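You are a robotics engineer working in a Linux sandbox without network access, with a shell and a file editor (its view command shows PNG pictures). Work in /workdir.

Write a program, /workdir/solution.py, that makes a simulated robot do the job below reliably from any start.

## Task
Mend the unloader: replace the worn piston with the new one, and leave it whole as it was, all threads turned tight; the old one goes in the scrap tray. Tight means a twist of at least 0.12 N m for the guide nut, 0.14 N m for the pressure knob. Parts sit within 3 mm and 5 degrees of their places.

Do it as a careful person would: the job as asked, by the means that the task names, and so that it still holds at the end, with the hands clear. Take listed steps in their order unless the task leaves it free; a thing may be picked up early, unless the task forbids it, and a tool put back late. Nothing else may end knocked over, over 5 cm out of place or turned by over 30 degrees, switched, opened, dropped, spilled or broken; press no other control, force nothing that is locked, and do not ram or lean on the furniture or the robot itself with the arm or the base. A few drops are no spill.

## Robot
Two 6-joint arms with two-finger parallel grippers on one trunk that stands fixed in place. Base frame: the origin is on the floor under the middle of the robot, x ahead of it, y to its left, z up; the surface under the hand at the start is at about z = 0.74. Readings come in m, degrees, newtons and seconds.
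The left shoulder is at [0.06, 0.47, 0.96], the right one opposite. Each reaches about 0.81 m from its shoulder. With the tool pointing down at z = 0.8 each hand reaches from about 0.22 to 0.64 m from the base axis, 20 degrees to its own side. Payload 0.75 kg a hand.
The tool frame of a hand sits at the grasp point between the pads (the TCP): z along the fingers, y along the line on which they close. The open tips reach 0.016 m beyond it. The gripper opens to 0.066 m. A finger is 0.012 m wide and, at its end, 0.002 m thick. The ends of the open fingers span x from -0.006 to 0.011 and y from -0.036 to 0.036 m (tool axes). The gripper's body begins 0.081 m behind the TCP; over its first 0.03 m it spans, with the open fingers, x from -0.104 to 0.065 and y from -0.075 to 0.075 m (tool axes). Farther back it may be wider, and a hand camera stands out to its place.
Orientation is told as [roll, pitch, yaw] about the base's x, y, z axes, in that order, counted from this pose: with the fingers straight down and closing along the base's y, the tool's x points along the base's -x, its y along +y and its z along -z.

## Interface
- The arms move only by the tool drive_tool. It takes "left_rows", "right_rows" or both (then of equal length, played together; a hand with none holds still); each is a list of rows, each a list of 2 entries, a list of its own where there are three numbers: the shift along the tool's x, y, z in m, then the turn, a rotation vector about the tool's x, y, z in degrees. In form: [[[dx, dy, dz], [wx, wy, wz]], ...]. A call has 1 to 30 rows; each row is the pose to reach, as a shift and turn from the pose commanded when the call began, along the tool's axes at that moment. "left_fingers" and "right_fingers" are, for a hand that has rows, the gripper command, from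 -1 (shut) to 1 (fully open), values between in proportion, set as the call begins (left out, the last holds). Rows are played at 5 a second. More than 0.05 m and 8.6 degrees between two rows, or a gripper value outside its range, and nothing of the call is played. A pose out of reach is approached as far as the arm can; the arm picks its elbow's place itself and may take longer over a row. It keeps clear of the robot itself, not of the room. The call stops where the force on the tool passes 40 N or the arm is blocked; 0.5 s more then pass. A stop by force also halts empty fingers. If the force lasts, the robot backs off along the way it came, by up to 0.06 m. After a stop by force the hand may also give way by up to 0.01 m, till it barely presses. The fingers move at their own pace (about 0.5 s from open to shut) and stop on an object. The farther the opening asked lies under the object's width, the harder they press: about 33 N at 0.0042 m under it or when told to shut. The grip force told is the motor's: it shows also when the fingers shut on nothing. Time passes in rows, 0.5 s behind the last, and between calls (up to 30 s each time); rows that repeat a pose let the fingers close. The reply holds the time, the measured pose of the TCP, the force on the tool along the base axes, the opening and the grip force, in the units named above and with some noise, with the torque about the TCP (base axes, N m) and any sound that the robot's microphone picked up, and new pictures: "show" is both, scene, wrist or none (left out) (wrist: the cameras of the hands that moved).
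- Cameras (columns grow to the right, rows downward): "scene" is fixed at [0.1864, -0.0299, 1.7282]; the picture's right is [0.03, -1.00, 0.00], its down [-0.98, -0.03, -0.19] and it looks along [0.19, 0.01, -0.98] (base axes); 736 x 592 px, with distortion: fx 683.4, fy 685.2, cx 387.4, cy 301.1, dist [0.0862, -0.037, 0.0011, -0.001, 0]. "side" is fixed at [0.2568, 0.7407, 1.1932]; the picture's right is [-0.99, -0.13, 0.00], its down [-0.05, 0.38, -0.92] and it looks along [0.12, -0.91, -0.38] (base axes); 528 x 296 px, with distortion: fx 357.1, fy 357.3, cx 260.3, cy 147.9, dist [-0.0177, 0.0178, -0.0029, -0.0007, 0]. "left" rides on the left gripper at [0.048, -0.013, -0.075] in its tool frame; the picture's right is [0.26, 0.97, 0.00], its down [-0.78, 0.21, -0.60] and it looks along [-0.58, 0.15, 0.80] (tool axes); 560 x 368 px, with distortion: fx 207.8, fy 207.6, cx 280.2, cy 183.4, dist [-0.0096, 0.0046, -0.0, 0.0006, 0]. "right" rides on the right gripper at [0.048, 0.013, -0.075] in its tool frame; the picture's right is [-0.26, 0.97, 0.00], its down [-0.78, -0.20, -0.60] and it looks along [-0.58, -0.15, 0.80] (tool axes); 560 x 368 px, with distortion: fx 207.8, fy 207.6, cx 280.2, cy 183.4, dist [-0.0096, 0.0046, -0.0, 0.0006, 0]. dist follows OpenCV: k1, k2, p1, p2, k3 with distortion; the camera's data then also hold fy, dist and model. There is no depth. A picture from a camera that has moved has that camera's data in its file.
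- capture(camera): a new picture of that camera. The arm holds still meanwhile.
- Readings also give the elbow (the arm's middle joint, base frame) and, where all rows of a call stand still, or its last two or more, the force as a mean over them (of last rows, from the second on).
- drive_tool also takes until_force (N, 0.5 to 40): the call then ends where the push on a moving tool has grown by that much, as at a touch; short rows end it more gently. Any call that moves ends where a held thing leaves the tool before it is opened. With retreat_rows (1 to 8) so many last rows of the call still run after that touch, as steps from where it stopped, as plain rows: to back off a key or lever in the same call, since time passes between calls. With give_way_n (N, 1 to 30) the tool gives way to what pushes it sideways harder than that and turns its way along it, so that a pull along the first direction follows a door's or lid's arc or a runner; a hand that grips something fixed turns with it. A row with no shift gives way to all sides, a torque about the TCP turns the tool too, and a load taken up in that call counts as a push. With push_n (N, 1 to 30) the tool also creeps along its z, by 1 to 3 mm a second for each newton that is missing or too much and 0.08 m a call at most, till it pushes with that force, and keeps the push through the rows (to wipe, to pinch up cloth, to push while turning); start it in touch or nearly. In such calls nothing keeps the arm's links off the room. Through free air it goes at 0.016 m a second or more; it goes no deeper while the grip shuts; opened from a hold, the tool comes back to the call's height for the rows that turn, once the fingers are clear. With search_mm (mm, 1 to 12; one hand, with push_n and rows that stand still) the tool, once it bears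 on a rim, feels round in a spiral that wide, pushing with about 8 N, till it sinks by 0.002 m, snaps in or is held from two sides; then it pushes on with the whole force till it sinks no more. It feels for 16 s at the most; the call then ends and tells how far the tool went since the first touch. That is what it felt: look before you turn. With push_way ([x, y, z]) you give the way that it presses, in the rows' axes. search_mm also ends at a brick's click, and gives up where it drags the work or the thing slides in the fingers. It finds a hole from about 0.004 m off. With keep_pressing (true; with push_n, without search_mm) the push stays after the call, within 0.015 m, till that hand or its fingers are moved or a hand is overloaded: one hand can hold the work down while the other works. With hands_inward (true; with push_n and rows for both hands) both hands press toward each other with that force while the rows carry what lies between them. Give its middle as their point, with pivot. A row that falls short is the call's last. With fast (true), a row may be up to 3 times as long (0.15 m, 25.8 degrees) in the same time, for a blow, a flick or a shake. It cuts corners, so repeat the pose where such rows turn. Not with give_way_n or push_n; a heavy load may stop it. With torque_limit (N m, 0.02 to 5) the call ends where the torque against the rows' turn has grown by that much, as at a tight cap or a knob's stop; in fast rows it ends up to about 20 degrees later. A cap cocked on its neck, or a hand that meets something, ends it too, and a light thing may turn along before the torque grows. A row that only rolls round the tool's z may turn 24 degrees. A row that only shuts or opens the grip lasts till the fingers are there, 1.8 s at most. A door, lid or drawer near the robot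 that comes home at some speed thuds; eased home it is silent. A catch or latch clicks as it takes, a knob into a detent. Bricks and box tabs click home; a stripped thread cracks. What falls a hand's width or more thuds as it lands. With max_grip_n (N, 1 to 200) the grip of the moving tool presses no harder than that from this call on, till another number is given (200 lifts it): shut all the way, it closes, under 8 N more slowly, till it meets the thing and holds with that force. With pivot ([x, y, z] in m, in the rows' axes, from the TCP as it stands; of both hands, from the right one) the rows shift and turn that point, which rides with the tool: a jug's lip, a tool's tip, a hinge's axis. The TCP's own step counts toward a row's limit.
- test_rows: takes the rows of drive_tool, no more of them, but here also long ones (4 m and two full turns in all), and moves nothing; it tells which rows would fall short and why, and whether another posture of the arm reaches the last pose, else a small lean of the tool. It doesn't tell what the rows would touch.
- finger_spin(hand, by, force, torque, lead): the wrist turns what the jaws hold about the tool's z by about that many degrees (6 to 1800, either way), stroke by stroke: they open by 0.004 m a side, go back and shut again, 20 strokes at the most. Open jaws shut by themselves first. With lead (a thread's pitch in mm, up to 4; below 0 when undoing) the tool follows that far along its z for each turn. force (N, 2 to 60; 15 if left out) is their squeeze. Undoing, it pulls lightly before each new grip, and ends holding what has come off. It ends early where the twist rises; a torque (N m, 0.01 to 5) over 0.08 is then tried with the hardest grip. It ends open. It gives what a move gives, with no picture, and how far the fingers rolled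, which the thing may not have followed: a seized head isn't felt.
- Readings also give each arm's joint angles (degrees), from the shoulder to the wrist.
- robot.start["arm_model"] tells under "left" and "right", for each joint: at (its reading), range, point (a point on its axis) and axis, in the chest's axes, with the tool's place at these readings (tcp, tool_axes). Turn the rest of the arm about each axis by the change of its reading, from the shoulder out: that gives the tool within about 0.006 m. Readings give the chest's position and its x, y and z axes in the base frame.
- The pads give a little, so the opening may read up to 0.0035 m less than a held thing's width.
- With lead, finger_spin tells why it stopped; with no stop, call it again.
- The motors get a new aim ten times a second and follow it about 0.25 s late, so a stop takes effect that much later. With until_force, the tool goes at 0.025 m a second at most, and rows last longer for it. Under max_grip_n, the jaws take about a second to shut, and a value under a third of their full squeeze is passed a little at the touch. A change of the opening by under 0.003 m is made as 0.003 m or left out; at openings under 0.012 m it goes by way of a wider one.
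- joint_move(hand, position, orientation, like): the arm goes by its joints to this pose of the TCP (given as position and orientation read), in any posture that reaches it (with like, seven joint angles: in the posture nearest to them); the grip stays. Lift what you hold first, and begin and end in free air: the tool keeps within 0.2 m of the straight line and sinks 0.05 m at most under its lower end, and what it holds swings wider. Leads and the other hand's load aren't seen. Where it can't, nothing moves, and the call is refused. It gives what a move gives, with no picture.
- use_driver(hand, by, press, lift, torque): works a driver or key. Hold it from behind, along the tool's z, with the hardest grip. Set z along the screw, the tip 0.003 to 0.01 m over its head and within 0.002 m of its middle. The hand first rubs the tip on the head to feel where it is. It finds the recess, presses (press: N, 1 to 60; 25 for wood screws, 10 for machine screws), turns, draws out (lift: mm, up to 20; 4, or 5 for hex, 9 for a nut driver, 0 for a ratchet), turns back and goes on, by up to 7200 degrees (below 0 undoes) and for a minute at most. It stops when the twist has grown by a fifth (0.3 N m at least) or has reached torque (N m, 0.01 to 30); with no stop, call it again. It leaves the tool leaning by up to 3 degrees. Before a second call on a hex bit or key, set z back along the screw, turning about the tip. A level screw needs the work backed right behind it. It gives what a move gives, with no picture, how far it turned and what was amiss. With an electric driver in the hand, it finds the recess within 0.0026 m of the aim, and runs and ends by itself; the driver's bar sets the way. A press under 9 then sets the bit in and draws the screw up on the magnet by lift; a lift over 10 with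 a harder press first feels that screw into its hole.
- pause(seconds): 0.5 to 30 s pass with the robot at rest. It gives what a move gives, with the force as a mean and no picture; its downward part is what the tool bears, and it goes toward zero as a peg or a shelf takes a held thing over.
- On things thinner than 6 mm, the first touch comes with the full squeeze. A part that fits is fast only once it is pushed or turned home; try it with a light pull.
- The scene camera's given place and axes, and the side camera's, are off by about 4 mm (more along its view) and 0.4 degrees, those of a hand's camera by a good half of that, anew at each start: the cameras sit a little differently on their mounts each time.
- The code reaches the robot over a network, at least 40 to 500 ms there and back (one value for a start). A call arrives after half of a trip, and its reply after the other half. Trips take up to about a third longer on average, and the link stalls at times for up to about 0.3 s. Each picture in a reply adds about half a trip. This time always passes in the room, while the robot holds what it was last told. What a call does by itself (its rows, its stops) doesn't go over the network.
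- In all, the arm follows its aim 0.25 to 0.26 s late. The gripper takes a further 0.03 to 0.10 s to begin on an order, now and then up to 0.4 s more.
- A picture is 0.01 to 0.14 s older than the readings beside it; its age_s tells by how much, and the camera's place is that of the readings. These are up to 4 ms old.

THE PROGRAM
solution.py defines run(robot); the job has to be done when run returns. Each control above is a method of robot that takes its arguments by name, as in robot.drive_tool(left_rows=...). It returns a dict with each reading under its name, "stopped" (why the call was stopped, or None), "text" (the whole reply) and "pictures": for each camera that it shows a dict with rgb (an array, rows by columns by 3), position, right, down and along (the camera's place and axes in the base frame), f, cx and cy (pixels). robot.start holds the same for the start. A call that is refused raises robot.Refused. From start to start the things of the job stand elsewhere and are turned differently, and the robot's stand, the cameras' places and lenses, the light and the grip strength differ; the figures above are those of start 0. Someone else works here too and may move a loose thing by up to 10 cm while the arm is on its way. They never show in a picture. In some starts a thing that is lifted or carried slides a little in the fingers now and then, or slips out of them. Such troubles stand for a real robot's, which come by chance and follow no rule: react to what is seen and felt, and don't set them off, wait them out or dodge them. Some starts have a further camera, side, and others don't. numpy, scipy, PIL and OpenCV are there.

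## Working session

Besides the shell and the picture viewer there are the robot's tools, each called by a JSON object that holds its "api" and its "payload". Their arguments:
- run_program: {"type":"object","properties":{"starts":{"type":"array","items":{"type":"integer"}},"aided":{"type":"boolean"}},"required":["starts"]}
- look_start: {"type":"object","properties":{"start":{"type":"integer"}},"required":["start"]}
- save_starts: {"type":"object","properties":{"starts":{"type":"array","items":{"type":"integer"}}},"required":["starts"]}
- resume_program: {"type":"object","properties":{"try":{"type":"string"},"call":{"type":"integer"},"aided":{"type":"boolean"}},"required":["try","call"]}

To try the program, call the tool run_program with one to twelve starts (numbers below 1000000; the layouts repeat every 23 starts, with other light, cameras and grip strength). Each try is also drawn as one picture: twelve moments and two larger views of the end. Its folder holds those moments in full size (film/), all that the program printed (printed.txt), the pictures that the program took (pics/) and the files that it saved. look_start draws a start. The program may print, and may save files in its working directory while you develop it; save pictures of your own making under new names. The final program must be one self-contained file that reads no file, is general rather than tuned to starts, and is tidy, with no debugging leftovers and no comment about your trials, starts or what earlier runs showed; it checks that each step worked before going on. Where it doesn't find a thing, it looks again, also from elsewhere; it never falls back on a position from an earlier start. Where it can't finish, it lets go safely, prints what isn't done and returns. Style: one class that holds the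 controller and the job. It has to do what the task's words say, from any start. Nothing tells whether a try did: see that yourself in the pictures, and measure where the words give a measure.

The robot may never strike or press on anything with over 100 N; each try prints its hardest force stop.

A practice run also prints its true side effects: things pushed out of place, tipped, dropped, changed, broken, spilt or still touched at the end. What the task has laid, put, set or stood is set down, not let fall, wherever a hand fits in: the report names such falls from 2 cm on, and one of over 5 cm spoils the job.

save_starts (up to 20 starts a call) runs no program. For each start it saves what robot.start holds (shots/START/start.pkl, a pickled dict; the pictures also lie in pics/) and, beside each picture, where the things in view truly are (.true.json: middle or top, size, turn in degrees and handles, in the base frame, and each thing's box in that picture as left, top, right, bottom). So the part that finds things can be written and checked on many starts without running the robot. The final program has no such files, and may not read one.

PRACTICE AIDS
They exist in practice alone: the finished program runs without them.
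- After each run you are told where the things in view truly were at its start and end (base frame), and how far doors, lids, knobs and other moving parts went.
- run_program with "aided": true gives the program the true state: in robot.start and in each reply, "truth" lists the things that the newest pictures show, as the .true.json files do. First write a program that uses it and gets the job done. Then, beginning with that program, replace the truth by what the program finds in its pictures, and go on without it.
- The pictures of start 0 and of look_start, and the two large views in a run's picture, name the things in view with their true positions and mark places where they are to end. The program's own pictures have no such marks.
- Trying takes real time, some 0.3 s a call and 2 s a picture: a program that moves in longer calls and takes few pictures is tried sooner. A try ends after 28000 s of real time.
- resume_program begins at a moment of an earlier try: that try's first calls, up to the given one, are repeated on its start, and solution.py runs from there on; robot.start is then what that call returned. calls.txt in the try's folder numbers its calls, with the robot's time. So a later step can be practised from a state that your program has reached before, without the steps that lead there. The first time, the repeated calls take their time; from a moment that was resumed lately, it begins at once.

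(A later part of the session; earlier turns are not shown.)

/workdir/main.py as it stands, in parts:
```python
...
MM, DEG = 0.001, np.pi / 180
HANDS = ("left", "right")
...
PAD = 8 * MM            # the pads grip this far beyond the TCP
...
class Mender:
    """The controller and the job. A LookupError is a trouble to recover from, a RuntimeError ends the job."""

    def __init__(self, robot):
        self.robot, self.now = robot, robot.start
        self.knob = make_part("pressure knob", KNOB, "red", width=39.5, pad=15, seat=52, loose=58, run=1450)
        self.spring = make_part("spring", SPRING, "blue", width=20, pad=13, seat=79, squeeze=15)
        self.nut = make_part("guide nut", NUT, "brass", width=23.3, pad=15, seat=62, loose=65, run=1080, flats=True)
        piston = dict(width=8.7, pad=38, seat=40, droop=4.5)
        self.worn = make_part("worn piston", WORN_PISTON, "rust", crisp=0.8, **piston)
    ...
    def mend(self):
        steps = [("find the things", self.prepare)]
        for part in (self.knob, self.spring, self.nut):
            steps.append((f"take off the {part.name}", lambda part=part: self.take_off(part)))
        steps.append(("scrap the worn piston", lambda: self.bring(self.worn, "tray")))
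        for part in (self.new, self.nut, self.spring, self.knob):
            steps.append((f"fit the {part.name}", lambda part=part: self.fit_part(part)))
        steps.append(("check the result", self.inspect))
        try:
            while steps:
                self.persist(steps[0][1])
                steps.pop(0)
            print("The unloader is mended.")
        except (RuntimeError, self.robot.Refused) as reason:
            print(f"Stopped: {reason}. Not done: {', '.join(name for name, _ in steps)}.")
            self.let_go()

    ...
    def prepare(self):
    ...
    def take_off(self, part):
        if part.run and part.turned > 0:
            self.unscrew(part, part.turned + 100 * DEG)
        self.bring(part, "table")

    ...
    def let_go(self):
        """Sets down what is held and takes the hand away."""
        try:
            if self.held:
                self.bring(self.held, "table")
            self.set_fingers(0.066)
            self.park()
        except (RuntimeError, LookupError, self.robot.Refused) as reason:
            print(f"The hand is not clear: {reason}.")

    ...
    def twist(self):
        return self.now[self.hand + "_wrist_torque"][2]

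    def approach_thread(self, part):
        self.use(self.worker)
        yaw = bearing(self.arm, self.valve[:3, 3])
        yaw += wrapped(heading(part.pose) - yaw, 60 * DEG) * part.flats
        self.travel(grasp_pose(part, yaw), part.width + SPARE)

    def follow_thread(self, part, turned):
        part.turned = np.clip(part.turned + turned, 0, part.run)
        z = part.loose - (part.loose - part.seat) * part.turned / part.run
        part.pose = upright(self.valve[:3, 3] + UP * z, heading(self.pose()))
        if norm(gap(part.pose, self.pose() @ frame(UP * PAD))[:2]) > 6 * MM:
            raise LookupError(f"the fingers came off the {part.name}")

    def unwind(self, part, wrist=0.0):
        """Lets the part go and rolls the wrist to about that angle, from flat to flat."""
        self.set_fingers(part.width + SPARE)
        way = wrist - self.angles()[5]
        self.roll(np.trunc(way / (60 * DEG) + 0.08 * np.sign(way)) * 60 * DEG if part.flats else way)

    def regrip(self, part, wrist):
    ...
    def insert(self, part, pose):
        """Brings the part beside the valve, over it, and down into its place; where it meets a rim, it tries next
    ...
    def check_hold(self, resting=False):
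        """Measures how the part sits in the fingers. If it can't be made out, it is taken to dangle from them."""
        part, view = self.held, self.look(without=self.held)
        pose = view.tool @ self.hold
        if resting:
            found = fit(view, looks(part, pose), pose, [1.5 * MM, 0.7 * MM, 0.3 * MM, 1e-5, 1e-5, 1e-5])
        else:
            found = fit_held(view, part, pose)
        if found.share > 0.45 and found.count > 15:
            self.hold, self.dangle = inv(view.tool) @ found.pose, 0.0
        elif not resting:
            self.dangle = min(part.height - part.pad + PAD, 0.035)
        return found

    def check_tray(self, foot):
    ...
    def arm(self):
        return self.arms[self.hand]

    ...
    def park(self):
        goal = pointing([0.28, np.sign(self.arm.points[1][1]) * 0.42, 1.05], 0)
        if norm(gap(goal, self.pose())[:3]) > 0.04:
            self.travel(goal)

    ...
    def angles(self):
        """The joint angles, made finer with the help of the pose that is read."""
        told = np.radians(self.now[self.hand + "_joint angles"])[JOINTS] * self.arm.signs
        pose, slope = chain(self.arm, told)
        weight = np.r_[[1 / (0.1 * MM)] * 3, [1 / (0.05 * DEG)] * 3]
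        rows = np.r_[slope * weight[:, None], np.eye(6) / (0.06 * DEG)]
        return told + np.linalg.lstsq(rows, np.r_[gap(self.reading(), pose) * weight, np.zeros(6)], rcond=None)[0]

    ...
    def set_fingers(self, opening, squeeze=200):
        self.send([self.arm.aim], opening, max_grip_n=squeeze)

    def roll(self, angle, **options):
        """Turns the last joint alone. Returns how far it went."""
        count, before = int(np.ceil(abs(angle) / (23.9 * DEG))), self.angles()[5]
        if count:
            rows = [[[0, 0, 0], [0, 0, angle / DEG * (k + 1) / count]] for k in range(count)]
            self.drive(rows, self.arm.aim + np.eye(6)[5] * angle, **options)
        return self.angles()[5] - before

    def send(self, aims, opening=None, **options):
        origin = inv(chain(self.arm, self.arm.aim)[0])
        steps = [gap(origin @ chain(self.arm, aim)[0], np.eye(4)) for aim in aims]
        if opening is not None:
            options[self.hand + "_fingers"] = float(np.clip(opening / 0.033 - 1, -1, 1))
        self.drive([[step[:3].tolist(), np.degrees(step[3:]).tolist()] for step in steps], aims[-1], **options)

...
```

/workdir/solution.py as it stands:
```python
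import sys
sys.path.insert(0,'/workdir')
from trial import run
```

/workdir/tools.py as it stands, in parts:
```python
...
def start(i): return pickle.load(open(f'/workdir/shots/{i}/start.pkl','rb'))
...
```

```bash
cd /workdir && python - <<'E'
s=open('main.py').read()
a="""            self.dangle = min(part.height - part.pad + PAD, 0.035)
        return found
"""
assert s.count(a)==1
s=s.replace(a,"""            self.dangle = min(part.height - part.pad + PAD, 0.035)
""")
a="""        except (RuntimeError, self.robot.Refused) as reason:
            print(f"Stopped"""
assert s.count(a)==1
s=s.replace(a,"""        except Exception as reason:
            print(f"Stopped""")
a="        except (RuntimeError, LookupError, self.robot.Refused) as reason:\n"
assert s.count(a)==1
s=s.replace(a,"        except Exception as reason:\n")
a='''A LookupError is a trouble to recover from, a RuntimeError ends the job."""'''
assert s.count(a)==1
s=s.replace(a,'''A LookupError is a trouble to recover from, any other error ends the job."""''')
open('main.py','w').write(s)
E
cp main.py main_v8.py; cp main.py solution.py; python -c "import solution" && awk 'length>120' solution.py | wc -l; python -m pyflakes solution.py 2>&1 | head
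```

```text
0
python3.13: No module named pyflakes
```

{"api": "run_program", "payload": {"starts": [1000,1001,1002,1003,1004,1005,1006,1007,1008,1009,1010,1011]}}

```text
start 1000: the program ran to its end; ended at 543 s after 322 calls; force stops 0; side effects: none; picture: runs/053_start1000/film.png
truly, at the start (base frame, m): new piston middle [0.289, -0.037, 0.772], turned -178.0 degrees; pressure knob middle [0.44, -0.07, 0.825], turned -90.0 degrees; scrap tray top [0.382, 0.118, 0.744], turned -95.0 degrees; scrap tray middle [0.382, 0.118, 0.753], turned -95.0 degrees; piston collar middle [0.38, -0.235, 0.747], turned -90.0 degrees; leaflet middle [0.701, 0.005, 0.873], turned -92.0 degrees; brush strip middle [0.41, -0.412, 0.758], turned 0.0 degrees
truly, at the end (base frame, m): new piston middle [0.44, -0.07, 0.812], turned 166.0 degrees; pressure knob middle [0.44, -0.07, 0.825], turned 57.0 degrees; worn piston middle [0.373, 0.1, 0.776], turned -75.0 degrees; scrap tray top [0.382, 0.118, 0.744], turned -95.0 degrees; brush strip middle [0.41, -0.412, 0.758], turned 0.0 degrees; brush strip middle [0.41, -0.462, 0.758], turned 0.0 degrees; brush strip middle [0.41, -0.512, 0.758], turned 0.0 degrees; brush strip middle [0.41, -0.562, 0.758], turned 0.0 degrees; piston collar middle [0.38, -0.235, 0.747], turned -90.0 degrees; scrap tray middle [0.382, 0.118, 0.753], turned -95.0 degrees
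The unloader is mended.

start 1001: the program ran to its end; ended at 607 s after 342 calls; force stops 0; side effects: none; picture: runs/053_start1001/film.png
truly, at the start (base frame, m): new piston middle [0.309, -0.031, 0.772], turned -116.0 degrees; pressure knob middle [0.44, 0.03, 0.825], turned -90.0 degrees; scrap tray top [0.392, 0.221, 0.744], turned -121.0 degrees; piston collar middle [0.38, -0.135, 0.747], turned -90.0 degrees; scrap tray middle [0.392, 0.221, 0.753], turned -121.0 degrees; brush strip middle [0.41, -0.312, 0.758], turned 0.0 degrees; brush strip middle [0.41, -0.362, 0.758], turned 0.0 degrees; brush strip middle [0.41, -0.412, 0.758], turned 0.0 degrees; leaflet middle [0.72, -0.096, 0.873], turned -85.0 degrees; brush strip middle [0.41, -0.462, 0.758], turned 0.0 degrees
truly, at the end (base frame, m): new piston middle [0.44, 0.03, 0.812], turned -101.0 degrees; valve spring middle [0.44, 0.03, 0.835], turned -90.0 degrees; guide nut middle [0.44, 0.03, 0.811], turned 41.0 degrees; pressure knob middle [0.44, 0.03, 0.825], turned 115.0 degrees; worn piston middle [0.395, 0.223, 0.776], turned -76.0 degrees; scrap tray top [0.392, 0.221, 0.744], turned -121.0 degrees; brush strip middle [0.41, -0.412, 0.758], turned 0.0 degrees; brush strip middle [0.41, -0.462, 0.758], turned 0.0 degrees; brush strip middle [0.41, -0.362, 0.758], turned 0.0 degrees; brush strip middle [0.41, -0.312, 0.758], turned 0.0 degrees; scrap tray middle [0.392, 0.221, 0.753], turned -121.0 degrees; piston collar middle [0.38, -0.135, 0.747], turned -90.0 degrees
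The unloader is mended.

start 1002: the program ran to its end; ended at 766 s after 373 calls; force stops 0; side effects: none; picture: runs/053_start1002/film.png
truly, at the start (base frame, m): new piston middle [0.462, -0.115, 0.772], turned 54.0 degrees; pressure knob middle [0.44, 0.03, 0.825], turned -90.0 degrees; scrap tray top [0.373, 0.205, 0.744], turned -74.0 degrees; scrap tray middle [0.373, 0.205, 0.753], turned -74.0 degrees; piston collar middle [0.38, -0.135, 0.747], turned -90.0 degrees; brush strip middle [0.41, -0.312, 0.758], turned 0.0 degrees; leaflet middle [0.644, -0.077, 0.873], turned -84.0 degrees; brush strip middle [0.41, -0.362, 0.758], turned 0.0 degrees
truly, at the end (base frame, m): new piston middle [0.44, 0.03, 0.812], turned 97.0 degrees; valve spring middle [0.441, 0.029, 0.835], turned -92.0 degrees; guide nut middle [0.44, 0.03, 0.811], turned -31.0 degrees; pressure knob middle [0.44, 0.03, 0.825], turned 114.0 degrees; worn piston middle [0.375, 0.206, 0.776], turned -80.0 degrees; scrap tray top [0.373, 0.205, 0.744], turned -74.0 degrees; brush strip middle [0.41, -0.412, 0.758], turned 0.0 degrees; brush strip middle [0.41, -0.462, 0.758], turned 0.0 degrees; brush strip middle [0.41, -0.362, 0.758], turned 0.0 degrees; brush strip middle [0.41, -0.312, 0.758], turned 0.0 degrees; scrap tray middle [0.373, 0.205, 0.753], turned -74.0 degrees; piston collar middle [0.38, -0.135, 0.747], turned -90.0 degrees
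The unloader is mended.

start 1003: the program ran to its end; ended at 612 s after 310 calls; force stops 0; side effects: none; picture: runs/053_start1003/film.png
truly, at the start (base frame, m): new piston middle [0.284, -0.103, 0.772], turned 59.0 degrees; pressure knob middle [0.44, 0.08, 0.825], turned -90.0 degrees; scrap tray top [0.413, 0.28, 0.744], turned -88.0 degrees; scrap tray middle [0.413, 0.28, 0.753], turned -88.0 degrees; piston collar middle [0.38, -0.085, 0.747], turned -90.0 degrees; brush strip middle [0.41, -0.262, 0.758], turned 0.0 degrees; brush strip middle [0.41, -0.312, 0.758], turned 0.0 degrees; brush strip middle [0.41, -0.362, 0.758], turned 0.0 degrees; leaflet middle [0.659, 0.008, 0.873], turned -106.0 degrees
truly, at the end (base frame, m): new piston middle [0.44, 0.08, 0.812], turned 82.0 degrees; valve spring middle [0.44, 0.082, 0.835], turned -91.0 degrees; guide nut middle [0.44, 0.08, 0.811], turned 43.0 degrees; pressure knob middle [0.44, 0.08, 0.825], turned 110.0 degrees; worn piston middle [0.415, 0.28, 0.776], turned -66.0 degrees; scrap tray top [0.413, 0.28, 0.744], turned -88.0 degrees; brush strip middle [0.41, -0.412, 0.758], turned 0.0 degrees; brush strip middle [0.41, -0.362, 0.758], turned 0.0 degrees; brush strip middle [0.41, -0.312, 0.758], turned 0.0 degrees; brush strip middle [0.41, -0.262, 0.758], turned 0.0 degrees; scrap tray middle [0.413, 0.28, 0.753], turned -88.0 degrees
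The unloader is mended.

start 1004: the program ran to its end; ended at 582 s after 340 calls; force stops 0; side effects: none; picture: runs/053_start1004/film.png
truly, at the start (base frame, m): new piston middle [0.306, 0.003, 0.772], turned 133.0 degrees; pressure knob middle [0.44, 0.03, 0.825], turned -90.0 degrees; scrap tray top [0.387, 0.199, 0.744], turned -93.0 degrees; piston collar middle [0.38, -0.135, 0.747], turned -90.0 degrees; scrap tray middle [0.387, 0.199, 0.753], turned -93.0 degrees; brush strip middle [0.41, -0.312, 0.758], turned 0.0 degrees; brush strip middle [0.41, -0.362, 0.758], turned 0.0 degrees
truly, at the end (base frame, m): new piston middle [0.44, 0.031, 0.812], turned 146.0 degrees; valve spring middle [0.439, 0.031, 0.835], turned -91.0 degrees; guide nut middle [0.44, 0.03, 0.811], turned 111.0 degrees; pressure knob middle [0.44, 0.03, 0.825], turned 46.0 degrees; worn piston middle [0.388, 0.198, 0.776], turned -78.0 degrees; scrap tray top [0.387, 0.199, 0.744], turned -93.0 degrees; brush strip middle [0.41, -0.412, 0.758], turned 0.0 degrees; brush strip middle [0.41, -0.462, 0.758], turned 0.0 degrees; brush strip middle [0.41, -0.362, 0.758], turned 0.0 degrees; brush strip middle [0.41, -0.312, 0.758], turned 0.0 degrees; scrap tray middle [0.387, 0.199, 0.753], turned -93.0 degrees; piston collar middle [0.38, -0.135, 0.747], turned -90.0 degrees
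The unloader is mended.

start 1005: the program ran to its end; ended at 613 s after 304 calls; force stops 0; side effects: none; picture: runs/053_start1005/film.png
truly, at the start (base frame, m): new piston middle [0.431, 0.056, 0.772], turned -154.0 degrees; pressure knob middle [0.44, 0.13, 0.825], turned -90.0 degrees; scrap tray top [0.359, 0.281, 0.744], turned -68.0 degrees; scrap tray middle [0.359, 0.281, 0.753], turned -68.0 degrees; piston collar middle [0.38, -0.035, 0.747], turned -90.0 degrees; brush strip middle [0.41, -0.212, 0.758], turned 0.0 degrees; brush strip middle [0.41, -0.262, 0.758], turned 0.0 degrees; leaflet middle [0.701, 0.214, 0.873], turned -91.0 degrees; brush strip middle [0.41, -0.312, 0.758], turned 0.0 degrees
truly, at the end (base frame, m): new piston middle [0.44, 0.13, 0.812], turned -148.0 degrees; valve spring middle [0.44, 0.131, 0.835], turned -87.0 degrees; guide nut middle [0.44, 0.13, 0.811], turned 124.0 degrees; pressure knob middle [0.44, 0.13, 0.825], turned 106.0 degrees; worn piston middle [0.358, 0.284, 0.776], turned -81.0 degrees; scrap tray top [0.359, 0.281, 0.744], turned -68.0 degrees; brush strip middle [0.41, -0.362, 0.758], turned 0.0 degrees; brush strip middle [0.41, -0.312, 0.758], turned 0.0 degrees; scrap tray middle [0.359, 0.281, 0.753], turned -68.0 degrees; brush strip middle [0.41, -0.262, 0.758], turned 0.0 degrees; brush strip middle [0.41, -0.212, 0.758], turned 0.0 degrees
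The unloader is mended.

start 1006: the program ran to its end; ended at 515 s after 285 calls; force stops 0; side effects: none; picture: runs/053_start1006/film.png
truly, at the start (base frame, m): new piston middle [0.429, -0.144, 0.772], turned 11.0 degrees; pressure knob middle [0.44, -0.07, 0.825], turned -90.0 degrees; scrap tray top [0.391, 0.135, 0.744], turned -87.0 degrees; scrap tray middle [0.391, 0.135, 0.753], turned -87.0 degrees; piston collar middle [0.38, -0.235, 0.747], turned -90.0 degrees; brush strip middle [0.41, -0.412, 0.758], turned 0.0 degrees
truly, at the end (base frame, m): new piston middle [0.44, -0.07, 0.812], turned 16.0 degrees; pressure knob middle [0.44, -0.07, 0.825], turned 112.0 degrees; worn piston middle [0.366, 0.097, 0.776], turned -75.0 degrees; scrap tray top [0.391, 0.135, 0.744], turned -87.0 degrees; brush strip middle [0.41, -0.412, 0.758], turned 0.0 degrees; brush strip middle [0.41, -0.462, 0.758], turned 0.0 degrees; brush strip middle [0.41, -0.512, 0.758], turned 0.0 degrees; brush strip middle [0.41, -0.562, 0.758], turned 0.0 degrees; piston collar middle [0.38, -0.235, 0.747], turned -90.0 degrees; scrap tray middle [0.391, 0.135, 0.753], turned -87.0 degrees
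The unloader is mended.

start 1007: the program ran to its end; ended at 608 s after 314 calls; force stops 0; side effects: none; picture: runs/053_start1007/film.png
truly, at the start (base frame, m): new piston middle [0.454, 0.001, 0.772], turned 120.0 degrees; pressure knob middle [0.44, 0.08, 0.825], turned -90.0 degrees; scrap tray top [0.422, 0.298, 0.744], turned -72.0 degrees; piston collar middle [0.38, -0.085, 0.747], turned -90.0 degrees; leaflet middle [0.615, -0.023, 0.873], turned -90.0 degrees; brush strip middle [0.41, -0.262, 0.758], turned 0.0 degrees; brush strip middle [0.41, -0.312, 0.758], turned 0.0 degrees; scrap tray middle [0.422, 0.298, 0.753], turned -72.0 degrees; brush strip middle [0.41, -0.362, 0.758], turned 0.0 degrees
truly, at the end (base frame, m): new piston middle [0.44, 0.08, 0.812], turned 124.0 degrees; valve spring middle [0.44, 0.079, 0.835], turned -95.0 degrees; guide nut middle [0.44, 0.08, 0.811], turned 44.0 degrees; pressure knob middle [0.44, 0.08, 0.825], turned 110.0 degrees; worn piston middle [0.422, 0.302, 0.776], turned -69.0 degrees; scrap tray top [0.422, 0.298, 0.744], turned -72.0 degrees; brush strip middle [0.41, -0.412, 0.758], turned 0.0 degrees; brush strip middle [0.41, -0.362, 0.758], turned 0.0 degrees; brush strip middle [0.41, -0.312, 0.758], turned 0.0 degrees; scrap tray middle [0.422, 0.298, 0.753], turned -72.0 degrees; brush strip middle [0.41, -0.262, 0.758], turned 0.0 degrees
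Trouble: the spring is not where it was.
The unloader is mended.

start 1008: the program ran to its end; ended at 615 s after 329 calls; force stops 0; side effects: none; picture: runs/053_start1008/film.png
truly, at the start (base frame, m): new piston middle [0.481, -0.194, 0.772], turned -149.0 degrees; pressure knob middle [0.49, -0.07, 0.825], turned -90.0 degrees; scrap tray top [0.474, 0.121, 0.744], turned -81.0 degrees; piston collar middle [0.43, -0.235, 0.747], turned -90.0 degrees; scrap tray middle [0.474, 0.121, 0.753], turned -81.0 degrees; brush strip middle [0.46, -0.412, 0.758], turned 0.0 degrees
truly, at the end (base frame, m): new piston middle [0.49, -0.07, 0.812], turned -142.0 degrees; pressure knob middle [0.49, -0.07, 0.825], turned 119.0 degrees; worn piston middle [0.451, 0.088, 0.776], turned -78.0 degrees; scrap tray top [0.474, 0.121, 0.744], turned -81.0 degrees; brush strip middle [0.46, -0.412, 0.758], turned 0.0 degrees; brush strip middle [0.46, -0.462, 0.758], turned 0.0 degrees; brush strip middle [0.46, -0.512, 0.758], turned 0.0 degrees; brush strip middle [0.46, -0.562, 0.758], turned 0.0 degrees; piston collar middle [0.43, -0.235, 0.747], turned -90.0 degrees
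The unloader is mended.

start 1009: the program ran to its end; ended at 660 s after 348 calls; force stops 0; side effects: none; picture: runs/053_start1009/film.png
truly, at the start (base frame, m): new piston middle [0.425, -0.181, 0.772], turned 72.0 degrees; pressure knob middle [0.49, 0.08, 0.825], turned -90.0 degrees; scrap tray top [0.356, 0.181, 0.744], turned -111.0 degrees; piston collar middle [0.43, -0.085, 0.747], turned -90.0 degrees; brush strip middle [0.46, -0.262, 0.758], turned 0.0 degrees; brush strip middle [0.46, -0.312, 0.758], turned 0.0 degrees; brush strip middle [0.46, -0.362, 0.758], turned 0.0 degrees; scrap tray middle [0.356, 0.181, 0.753], turned -111.0 degrees; brush strip middle [0.46, -0.412, 0.758], turned 0.0 degrees
truly, at the end (base frame, m): new piston middle [0.49, 0.08, 0.812], turned 106.0 degrees; pressure knob middle [0.49, 0.08, 0.825], turned 20.0 degrees; worn piston middle [0.355, 0.181, 0.776], turned -91.0 degrees; scrap tray top [0.356, 0.181, 0.744], turned -111.0 degrees; brush strip middle [0.46, -0.412, 0.758], turned 0.0 degrees; brush strip middle [0.46, -0.362, 0.758], turned 0.0 degrees; brush strip middle [0.46, -0.312, 0.758], turned 0.0 degrees; brush strip middle [0.46, -0.262, 0.758], turned 0.0 degrees; scrap tray middle [0.356, 0.181, 0.753], turned -111.0 degrees
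The unloader is mended.

start 1010: the program ran to its end; ended at 573 s after 329 calls; force stops 0; side effects: none; picture: runs/053_start1010/film.png
truly, at the start (base frame, m): new piston middle [0.357, 0.105, 0.772], turned -93.0 degrees; pressure knob middle [0.49, 0.08, 0.825], turned -90.0 degrees; scrap tray top [0.438, 0.274, 0.744], turned -91.0 degrees; piston collar middle [0.43, -0.085, 0.747], turned -90.0 degrees; scrap tray middle [0.438, 0.274, 0.753], turned -91.0 degrees; brush strip middle [0.46, -0.262, 0.758], turned 0.0 degrees
truly, at the end (base frame, m): new piston middle [0.49, 0.08, 0.812], turned -76.0 degrees; valve spring middle [0.49, 0.08, 0.835], turned -90.0 degrees; guide nut middle [0.49, 0.08, 0.811], turned 46.0 degrees; pressure knob middle [0.49, 0.08, 0.825], turned 104.0 degrees; worn piston middle [0.436, 0.274, 0.776], turned -76.0 degrees; scrap tray top [0.438, 0.274, 0.744], turned -91.0 degrees; brush strip middle [0.46, -0.412, 0.758], turned 0.0 degrees; brush strip middle [0.46, -0.362, 0.758], turned 0.0 degrees; brush strip middle [0.46, -0.312, 0.758], turned 0.0 degrees; scrap tray middle [0.438, 0.274, 0.753], turned -91.0 degrees; brush strip middle [0.46, -0.262, 0.758], turned 0.0 degrees
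The new piston has to be taken anew.
The unloader is mended.

start 1011: the program ran to its end; ended at 650 s after 328 calls; force stops 0; side effects: none; picture: runs/053_start1011/film.png
truly, at the start (base frame, m): new piston middle [0.397, -0.166, 0.772], turned -76.0 degrees; pressure knob middle [0.44, -0.07, 0.825], turned -90.0 degrees; scrap tray top [0.455, 0.144, 0.744], turned -86.0 degrees; scrap tray middle [0.455, 0.144, 0.753], turned -86.0 degrees; piston collar middle [0.38, -0.235, 0.747], turned -90.0 degrees; brush strip middle [0.41, -0.412, 0.758], turned 0.0 degrees; brush strip middle [0.41, -0.462, 0.758], turned 0.0 degrees
truly, at the end (base frame, m): new piston middle [0.44, -0.07, 0.812], turned -73.0 degrees; pressure knob middle [0.44, -0.07, 0.825], turned 118.0 degrees; worn piston middle [0.431, 0.108, 0.776], turned -79.0 degrees; scrap tray top [0.455, 0.144, 0.744], turned -86.0 degrees; brush strip middle [0.41, -0.412, 0.758], turned 0.0 degrees; brush strip middle [0.41, -0.462, 0.758], turned 0.0 degrees; brush strip middle [0.41, -0.512, 0.758], turned 0.0 degrees; brush strip middle [0.41, -0.562, 0.758], turned 0.0 degrees; piston collar middle [0.38, -0.235, 0.747], turned -90.0 degrees; scrap tray middle [0.455, 0.144, 0.753], turned -86.0 degrees
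Trouble: the fingers came off the guide nut.
The unloader is mended.
```

View /workdir/runs/053_start1009/film.png

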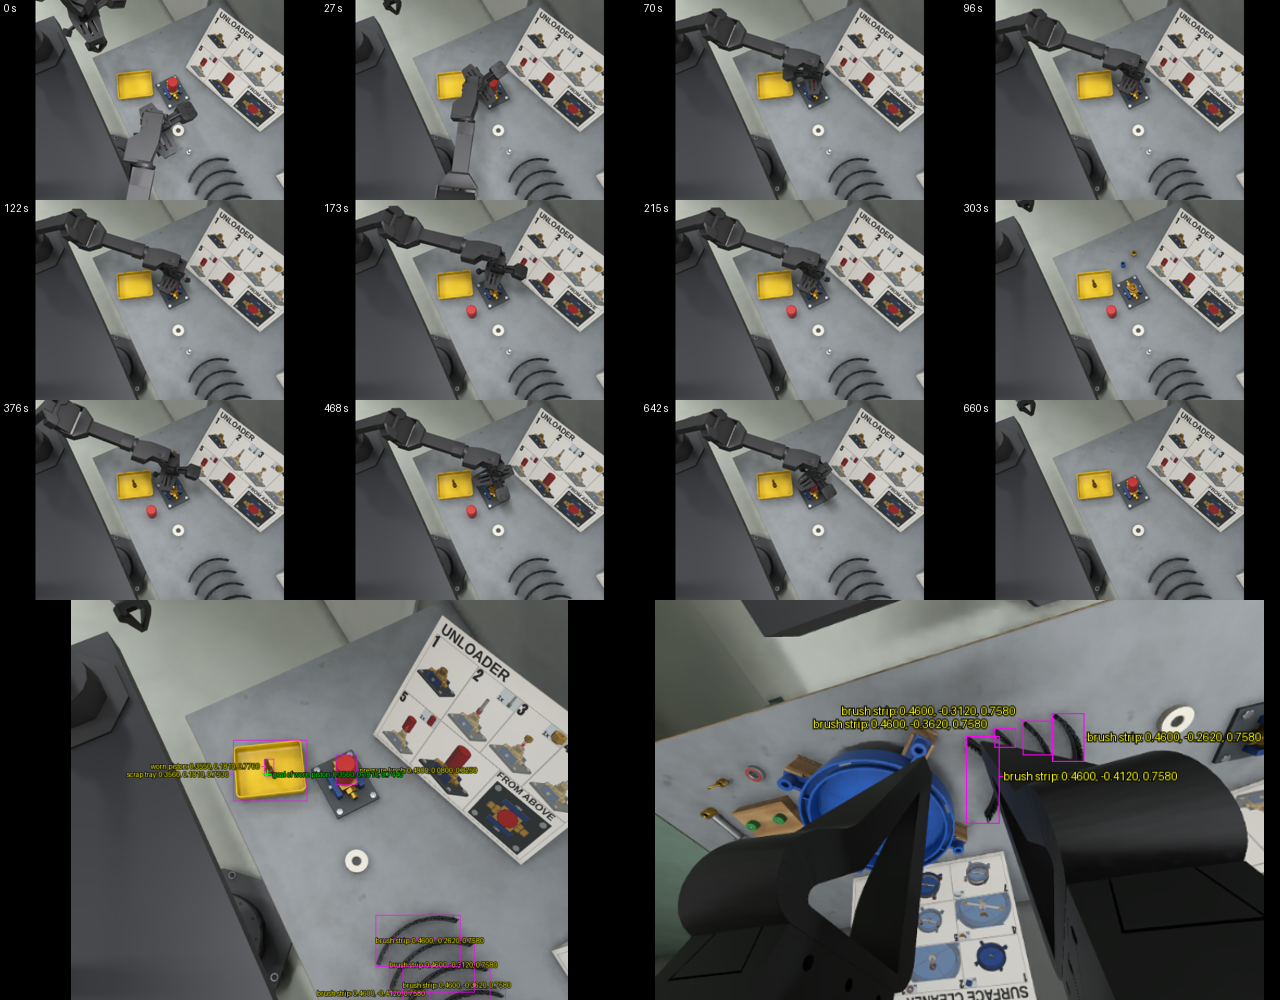

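```bash
cd /workdir; cat dev_solution.py; sed -n 90,160p trial.py; grep -h -E "tighten|unscrew" runs/052_start20[0-3]/dev.txt | sed -E 's/ +/ /g' | cut -c1-170 | head -24; tail -3 runs/053_start1009/calls.txt; ls runs/053_start1009 runs/053_start1009/pics | head -30
```

```text
import sys
sys.path.insert(0,'/workdir')
from trial import run
        if hasattr(x,'grasp'): return '%s lean %.0f>%.0f yaw %.0f %s %s'%(x.hand,np.degrees(np.arccos(-x.grasp[2,2])),np.degrees(x.lean),np.degrees(heading(x.grasp)),x.place,x.pose[:3,3]*1000)
        if hasattr(x,'share'): return 'fit n%d %.2f x%s'%(x.count,x.share,x.x*[1e3,1e3,1e3,57.3,57.3,57.3])
    if isinstance(x,np.ndarray): return str(x[:3,3]*1000) if x.shape==(4,4) else str(x*1000)
    if isinstance(x,(float,np.floating)): return '%.4f'%x
    if isinstance(x,tuple): return '('+' '.join(show(y) for y in x)+')'
    return str(x)[:40]
def traced(name,before=False,saving=False):
    f=getattr(Dev,name)
    def g(s,*a,**k):
        if saving and s.level<=saving-1: s.save(name+'_'+(a[0].name.replace(' ','') if a else ''))
        if before: s.log('>',name,*[show(x) for x in a],'real %.0f'%(time.time()-s.t0))
        s.level+=1; n0=s.n
        try: r=f(s,*a,**k)
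        except Exception as e: s.level-=1; s.log('!!',name,repr(e),s.where()); raise
        s.level-=1
        part=a[0] if a and isinstance(a[0],Record) and hasattr(a[0],'name') else s.held
        extra=''
        if name in('locate','check_hold','search','examine'):
            pose=s.pose()@s.hold if s.held else part.pose
            extra='est %s yaw %.0f tilt %.1f true %s'%(s.rel(pose[:3,3]),np.degrees(heading(pose)),np.degrees(np.arccos(min(1,pose[2,2]))),s.true(part.name))
        s.log(name,'(%d)'%(s.n-n0),'' if r is None else '= '+show(r),extra or s.where())
        return r
    setattr(Dev,name,g)
for n in ('take_off','fit_part','bring'): traced(n,True,1)
for n in ('inspect',): traced(n,True,1)
for n in ('make_room','plan','pick','put','sink','locate','check_hold','search','examine','lift','sight_valve','regrip','tighten','screw_on','unscrew','check_tray','insert','settle','travel'): 
    if hasattr(Mender,n): traced(n)
def run(robot):
    s=Dev(robot)
    try: s.mend()
    except Exception: s.log(traceback.format_exc()); raise
    s.log('end real %.0f'%(time.time()-s.t0))
[41 92s] unscrew (26) tcp [ 0.4 -0.5 79.6] tilt [ 0.1 -0.1] yaw -38 j6 -1 el 75 open 56.1/0N Fz -1 Mz -0.04
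[94 188s] unscrew (24) tcp [-0.7 0.2 86.5] tilt [-0.1 0.1] yaw 6 j6 -45 el 75 open 40.3/0N Fz -0 Mz 0.02
[207 373s] tighten (5) = True tcp [-0.7 1.3 85.5] tilt [-0.4 0.1] yaw -104 j6 66 el 75 open 23.1/33N Fz 0 Mz 0.45
[307 544s] tighten (10) = True tcp [-1.5 0. 75.9] tilt [-0.2 0. ] yaw -53 j6 14 el 76 open 38.9/32N Fz -1 Mz 0.57
[45 100s] unscrew (30) tcp [ 0.8 0.7 83.4] tilt [0.2 0.3] yaw 46 j6 -1 el 57 open 56.0/0N Fz -0 Mz 0.03
[103 208s] unscrew (27) tcp [ 0.4 0.1 86.8] tilt [0.1 0.1] yaw 91 j6 -46 el 57 open 40.4/0N Fz 0 Mz -0.02
[217 399s] tighten (5) = True tcp [-1.1 -0. 85.1] tilt [-0. -0.2] yaw -26 j6 72 el 57 open 23.1/32N Fz 1 Mz 0.28
[303 549s] tighten (8) = True tcp [-2.5 -3.3 74.9] tilt [-0.7 -0.7] yaw 64 j6 -18 el 58 open 39.3/32N Fz 4 Mz 0.28
[51 118s] unscrew (36) tcp [ 1. -1.3 81.5] tilt [ 0.2 -0.3] yaw -43 j6 -0 el 62 open 56.0/0N Fz -1 Mz -0.01
[103 226s] unscrew (25) tcp [ 0.1 -0.6 89.1] tilt [-0.1 -0.1] yaw 2 j6 -45 el 62 open 40.3/0N Fz -0 Mz 0.02
[248 493s] tighten (6) = True tcp [ 1.3 2.8 85.9] tilt [-0.1 0.2] yaw -109 j6 65 el 62 open 23.0/32N Fz 3 Mz 0.31
[366 716s] tighten (9) = True tcp [-0.1 1.1 76.3] tilt [-0. 0.4] yaw -62 j6 19 el 62 open 39.8/32N Fz -1 Mz 0.31
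[47 103s] unscrew (32) tcp [-0.9 0.2 79.9] tilt [ 0. -0.1] yaw 43 j6 -0 el 38 open 56.2/0N Fz -1 Mz -0.04
[105 210s] unscrew (32) tcp [-0.3 1. 89.6] tilt [0.1 0.2] yaw 88 j6 -46 el 37 open 40.3/0N Fz 0 Mz -0.01
[224 411s] tighten (7) = True tcp [-2. 1. 84.2] tilt [-0.1 -0.2] yaw -21 j6 63 el 38 open 23.1/32N Fz -0 Mz 0.38
[331 594s] tighten (12) = True tcp [-1.5 0.2 74.8] tilt [-0.1 -0. ] yaw 52 j6 -10 el 39 open 38.7/32N Fz 1 Mz 0.37
346 654.6 s drive_tool
347 659.8 s drive_tool
348 660.0 s capture
runs/053_start1009:
calls.txt
film
film.png
pics
printed.txt
solution.py

runs/053_start1009/pics:
000_left.json
000_left.png
000_right.json
000_right.png
000_scene.json
000_scene.png
000_side.json
000_side.png
004_scene.json
004_scene.png
007_right.json
007_right.png
009_right.json
009_right.png
012_right.json
012_right.png
014_right.json
014_right.png
017_right.json
017_right.png
019_right.json
```

```bash
cd /workdir && cat > probe_undo.py <<'E'
import sys
sys.path.insert(0,'/workdir')
from main import *
class Probe(Mender):
    def undo(s,part):
        s.approach_thread(part); s.regrip(part,0); s.set_fingers(0,200)
        s.send([s.arm.aim]*3); a0=s.angles()[5]; out=['rest %.2f'%s.twist()]
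        for k in range(22):
            s.roll(-1.0*DEG); out.append('%.1f:%.2f'%((s.angles()[5]-a0)/DEG,s.twist()))
        for k in range(3):
            s.roll(-15*DEG); out.append('%.0f:%.2f'%((s.angles()[5]-a0)/DEG,s.twist()))
        print(part.name,' '.join(out)); s.follow_thread(part,s.angles()[5]-a0); s.unwind(part)
def run(robot):
    for c in ('left','right'): robot.start['pictures'][c]=robot.capture(camera=c)['pictures'][c]
    s=Probe(robot); s.new.place='valve'
    for s.hand in HANDS: s.arm.aim=s.angles(); s.set_fingers(0.066); s.send([s.arm.aim]*3); robot.start['pictures'][s.hand]=robot.capture(camera=s.hand)['pictures'][s.hand]
    s.prepare(); s.undo(s.knob); s.take_off(s.knob); s.take_off(s.spring); s.undo(s.nut); s.park()
E
cp probe_undo.py solution.py; tail -1 runs/053_start1011/calls.txt
```

```text
328 649.9 s capture
```

{"api": "resume_program", "payload": {"try": "053_start1009", "call": 348}}

```text
start 1009: the program ran to its end; ended at 909 s after 160 calls; force stops 0; side effects: none; picture: runs/054_start1009/film.png
truly, at the start (base frame, m): new piston middle [0.425, -0.181, 0.772], turned 72.0 degrees; pressure knob middle [0.49, 0.08, 0.825], turned -90.0 degrees; scrap tray top [0.356, 0.181, 0.744], turned -111.0 degrees; piston collar middle [0.43, -0.085, 0.747], turned -90.0 degrees; brush strip middle [0.46, -0.262, 0.758], turned 0.0 degrees; brush strip middle [0.46, -0.312, 0.758], turned 0.0 degrees; brush strip middle [0.46, -0.362, 0.758], turned 0.0 degrees; scrap tray middle [0.356, 0.181, 0.753], turned -111.0 degrees; brush strip middle [0.46, -0.412, 0.758], turned 0.0 degrees
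truly, at the end (base frame, m): new piston middle [0.49, 0.08, 0.812], turned 106.0 degrees; valve spring middle [0.511, 0.211, 0.756], turned -77.0 degrees; guide nut middle [0.49, 0.08, 0.811], turned 115.0 degrees; pressure knob middle [0.365, 0.032, 0.773], turned -83.0 degrees; worn piston middle [0.355, 0.181, 0.776], turned -91.0 degrees; scrap tray top [0.356, 0.181, 0.744], turned -111.0 degrees; brush strip middle [0.46, -0.412, 0.758], turned 0.0 degrees; brush strip middle [0.46, -0.362, 0.758], turned 0.0 degrees; brush strip middle [0.46, -0.312, 0.758], turned 0.0 degrees; brush strip middle [0.46, -0.262, 0.758], turned 0.0 degrees; scrap tray middle [0.356, 0.181, 0.753], turned -111.0 degrees
pressure knob rest 0.03 -0.0:-0.12 -0.1:-0.27 -1.2:-0.26 -1.9:-0.27 -3.3:-0.29 -3.9:-0.31 -5.0:-0.25 -6.2:-0.35 -7.1:-0.24 -8.2:-0.27 -9.7:-0.26 -10.6:-0.25 -11.5:-0.20 -12.5:-0.19 -13.6:-0.20 -14.8:-0.18 -15.5:-0.21 -16.6:-0.14 -18.0:-0.12 -18.9:-0.15 -19.9:-0.18 -20.9:-0.14 -36:-0.01 -52:-0.02 -67:0.02
guide nut rest -0.03 -0.0:-0.16 -0.4:-0.27 -1.4:-0.27 -2.4:-0.22 -3.2:-0.26 -4.3:-0.24 -5.3:-0.27 -6.3:-0.26 -7.3:-0.24 -8.3:-0.22 -9.4:-0.19 -10.7:-0.24 -11.4:-0.23 -12.8:-0.17 -13.8:-0.18 -14.7:-0.20 -15.6:-0.17 -16.9:-0.15 -18.0:-0.13 -19.2:-0.12 -20.1:-0.11 -21.1:-0.12 -36:-0.05 -51:-0.03 -67:-0.07
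```

{"api": "resume_program", "payload": {"try": "053_start1011", "call": 328}}

```text
start 1011: the program ran to its end; ended at 919 s after 166 calls; force stops 0; side effects: none; picture: runs/055_start1011/film.png
truly, at the start (base frame, m): new piston middle [0.397, -0.166, 0.772], turned -76.0 degrees; pressure knob middle [0.44, -0.07, 0.825], turned -90.0 degrees; scrap tray top [0.455, 0.144, 0.744], turned -86.0 degrees; scrap tray middle [0.455, 0.144, 0.753], turned -86.0 degrees; piston collar middle [0.38, -0.235, 0.747], turned -90.0 degrees; brush strip middle [0.41, -0.412, 0.758], turned 0.0 degrees; brush strip middle [0.41, -0.462, 0.758], turned 0.0 degrees
truly, at the end (base frame, m): new piston middle [0.44, -0.07, 0.812], turned -73.0 degrees; valve spring middle [0.548, -0.165, 0.756], turned -104.0 degrees; guide nut middle [0.44, -0.07, 0.811], turned 136.0 degrees; pressure knob middle [0.475, -0.208, 0.773], turned 14.0 degrees; worn piston middle [0.431, 0.108, 0.776], turned -79.0 degrees; scrap tray top [0.455, 0.144, 0.744], turned -86.0 degrees; brush strip middle [0.41, -0.412, 0.758], turned 0.0 degrees; brush strip middle [0.41, -0.462, 0.758], turned 0.0 degrees; brush strip middle [0.41, -0.512, 0.758], turned 0.0 degrees; brush strip middle [0.41, -0.562, 0.758], turned 0.0 degrees; piston collar middle [0.38, -0.235, 0.747], turned -90.0 degrees; scrap tray middle [0.455, 0.144, 0.753], turned -86.0 degrees
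pressure knob rest 0.03 -0.1:-0.13 -0.2:-0.25 -1.0:-0.25 -2.3:-0.27 -2.9:-0.34 -4.0:-0.28 -5.1:-0.25 -6.4:-0.28 -7.2:-0.27 -8.1:-0.27 -9.5:-0.27 -10.4:-0.31 -11.5:-0.23 -12.5:-0.19 -13.7:-0.23 -14.6:-0.24 -15.6:-0.21 -16.6:-0.18 -17.7:-0.16 -19.0:-0.17 -19.7:-0.23 -21.1:-0.14 -37:-0.01 -51:0.00 -67:-0.03
guide nut rest -0.04 0.0:-0.22 -0.7:-0.28 -1.5:-0.31 -2.4:-0.31 -3.6:-0.29 -4.5:-0.30 -5.6:-0.19 -6.4:-0.29 -7.8:-0.28 -9.0:-0.18 -9.6:-0.28 -10.7:-0.24 -11.9:-0.20 -12.8:-0.21 -14.2:-0.21 -15.1:-0.19 -16.0:-0.19 -17.1:-0.12 -18.2:-0.19 -19.3:-0.19 -20.4:-0.18 -21.6:-0.10 -37:0.02 -52:-0.05 -67:0.02
```

{"api": "resume_program", "payload": {"try": "053_start1004", "call": 340}}

```text
start 1004: the program ran to its end; ended at 810 s after 163 calls; force stops 0; side effects: none; picture: runs/056_start1004/film.png
truly, at the start (base frame, m): new piston middle [0.306, 0.003, 0.772], turned 133.0 degrees; pressure knob middle [0.44, 0.03, 0.825], turned -90.0 degrees; scrap tray top [0.387, 0.199, 0.744], turned -93.0 degrees; piston collar middle [0.38, -0.135, 0.747], turned -90.0 degrees; scrap tray middle [0.387, 0.199, 0.753], turned -93.0 degrees; brush strip middle [0.41, -0.312, 0.758], turned 0.0 degrees; brush strip middle [0.41, -0.362, 0.758], turned 0.0 degrees
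truly, at the end (base frame, m): new piston middle [0.44, 0.03, 0.812], turned 146.0 degrees; valve spring middle [0.323, -0.058, 0.756], turned -104.0 degrees; guide nut middle [0.44, 0.03, 0.811], turned 176.0 degrees; pressure knob middle [0.315, 0.023, 0.773], turned -52.0 degrees; worn piston middle [0.388, 0.198, 0.776], turned -78.0 degrees; scrap tray top [0.387, 0.199, 0.744], turned -93.0 degrees; brush strip middle [0.41, -0.412, 0.758], turned 0.0 degrees; brush strip middle [0.41, -0.462, 0.758], turned 0.0 degrees; brush strip middle [0.41, -0.362, 0.758], turned 0.0 degrees; brush strip middle [0.41, -0.312, 0.758], turned 0.0 degrees; scrap tray middle [0.387, 0.199, 0.753], turned -93.0 degrees; piston collar middle [0.38, -0.135, 0.747], turned -90.0 degrees
pressure knob rest -0.03 0.0:-0.19 0.0:-0.30 -1.1:-0.28 -2.4:-0.25 -3.1:-0.28 -4.3:-0.25 -5.1:-0.29 -6.5:-0.27 -7.4:-0.24 -8.3:-0.27 -9.3:-0.27 -10.4:-0.23 -11.6:-0.21 -12.7:-0.19 -13.5:-0.22 -14.7:-0.21 -15.9:-0.17 -16.9:-0.14 -18.0:-0.12 -19.3:-0.15 -20.1:-0.13 -21.3:-0.14 -36:-0.02 -52:0.02 -67:-0.09
guide nut rest 0.08 -0.1:-0.07 -0.8:-0.12 -1.1:-0.24 -2.4:-0.21 -3.1:-0.25 -4.2:-0.26 -5.2:-0.29 -6.2:-0.23 -7.1:-0.27 -8.1:-0.22 -9.5:-0.18 -10.1:-0.15 -11.4:-0.19 -12.6:-0.20 -13.5:-0.22 -14.4:-0.21 -15.6:-0.18 -16.8:-0.19 -17.8:-0.16 -18.9:-0.16 -19.6:-0.11 -20.8:-0.14 -36:-0.01 -52:0.02 -66:0.00
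```

```bash
cd /workdir && cp main.py solution.py && cmp solution.py runs/053_start1000/solution.py && echo same
```

```text
same
```

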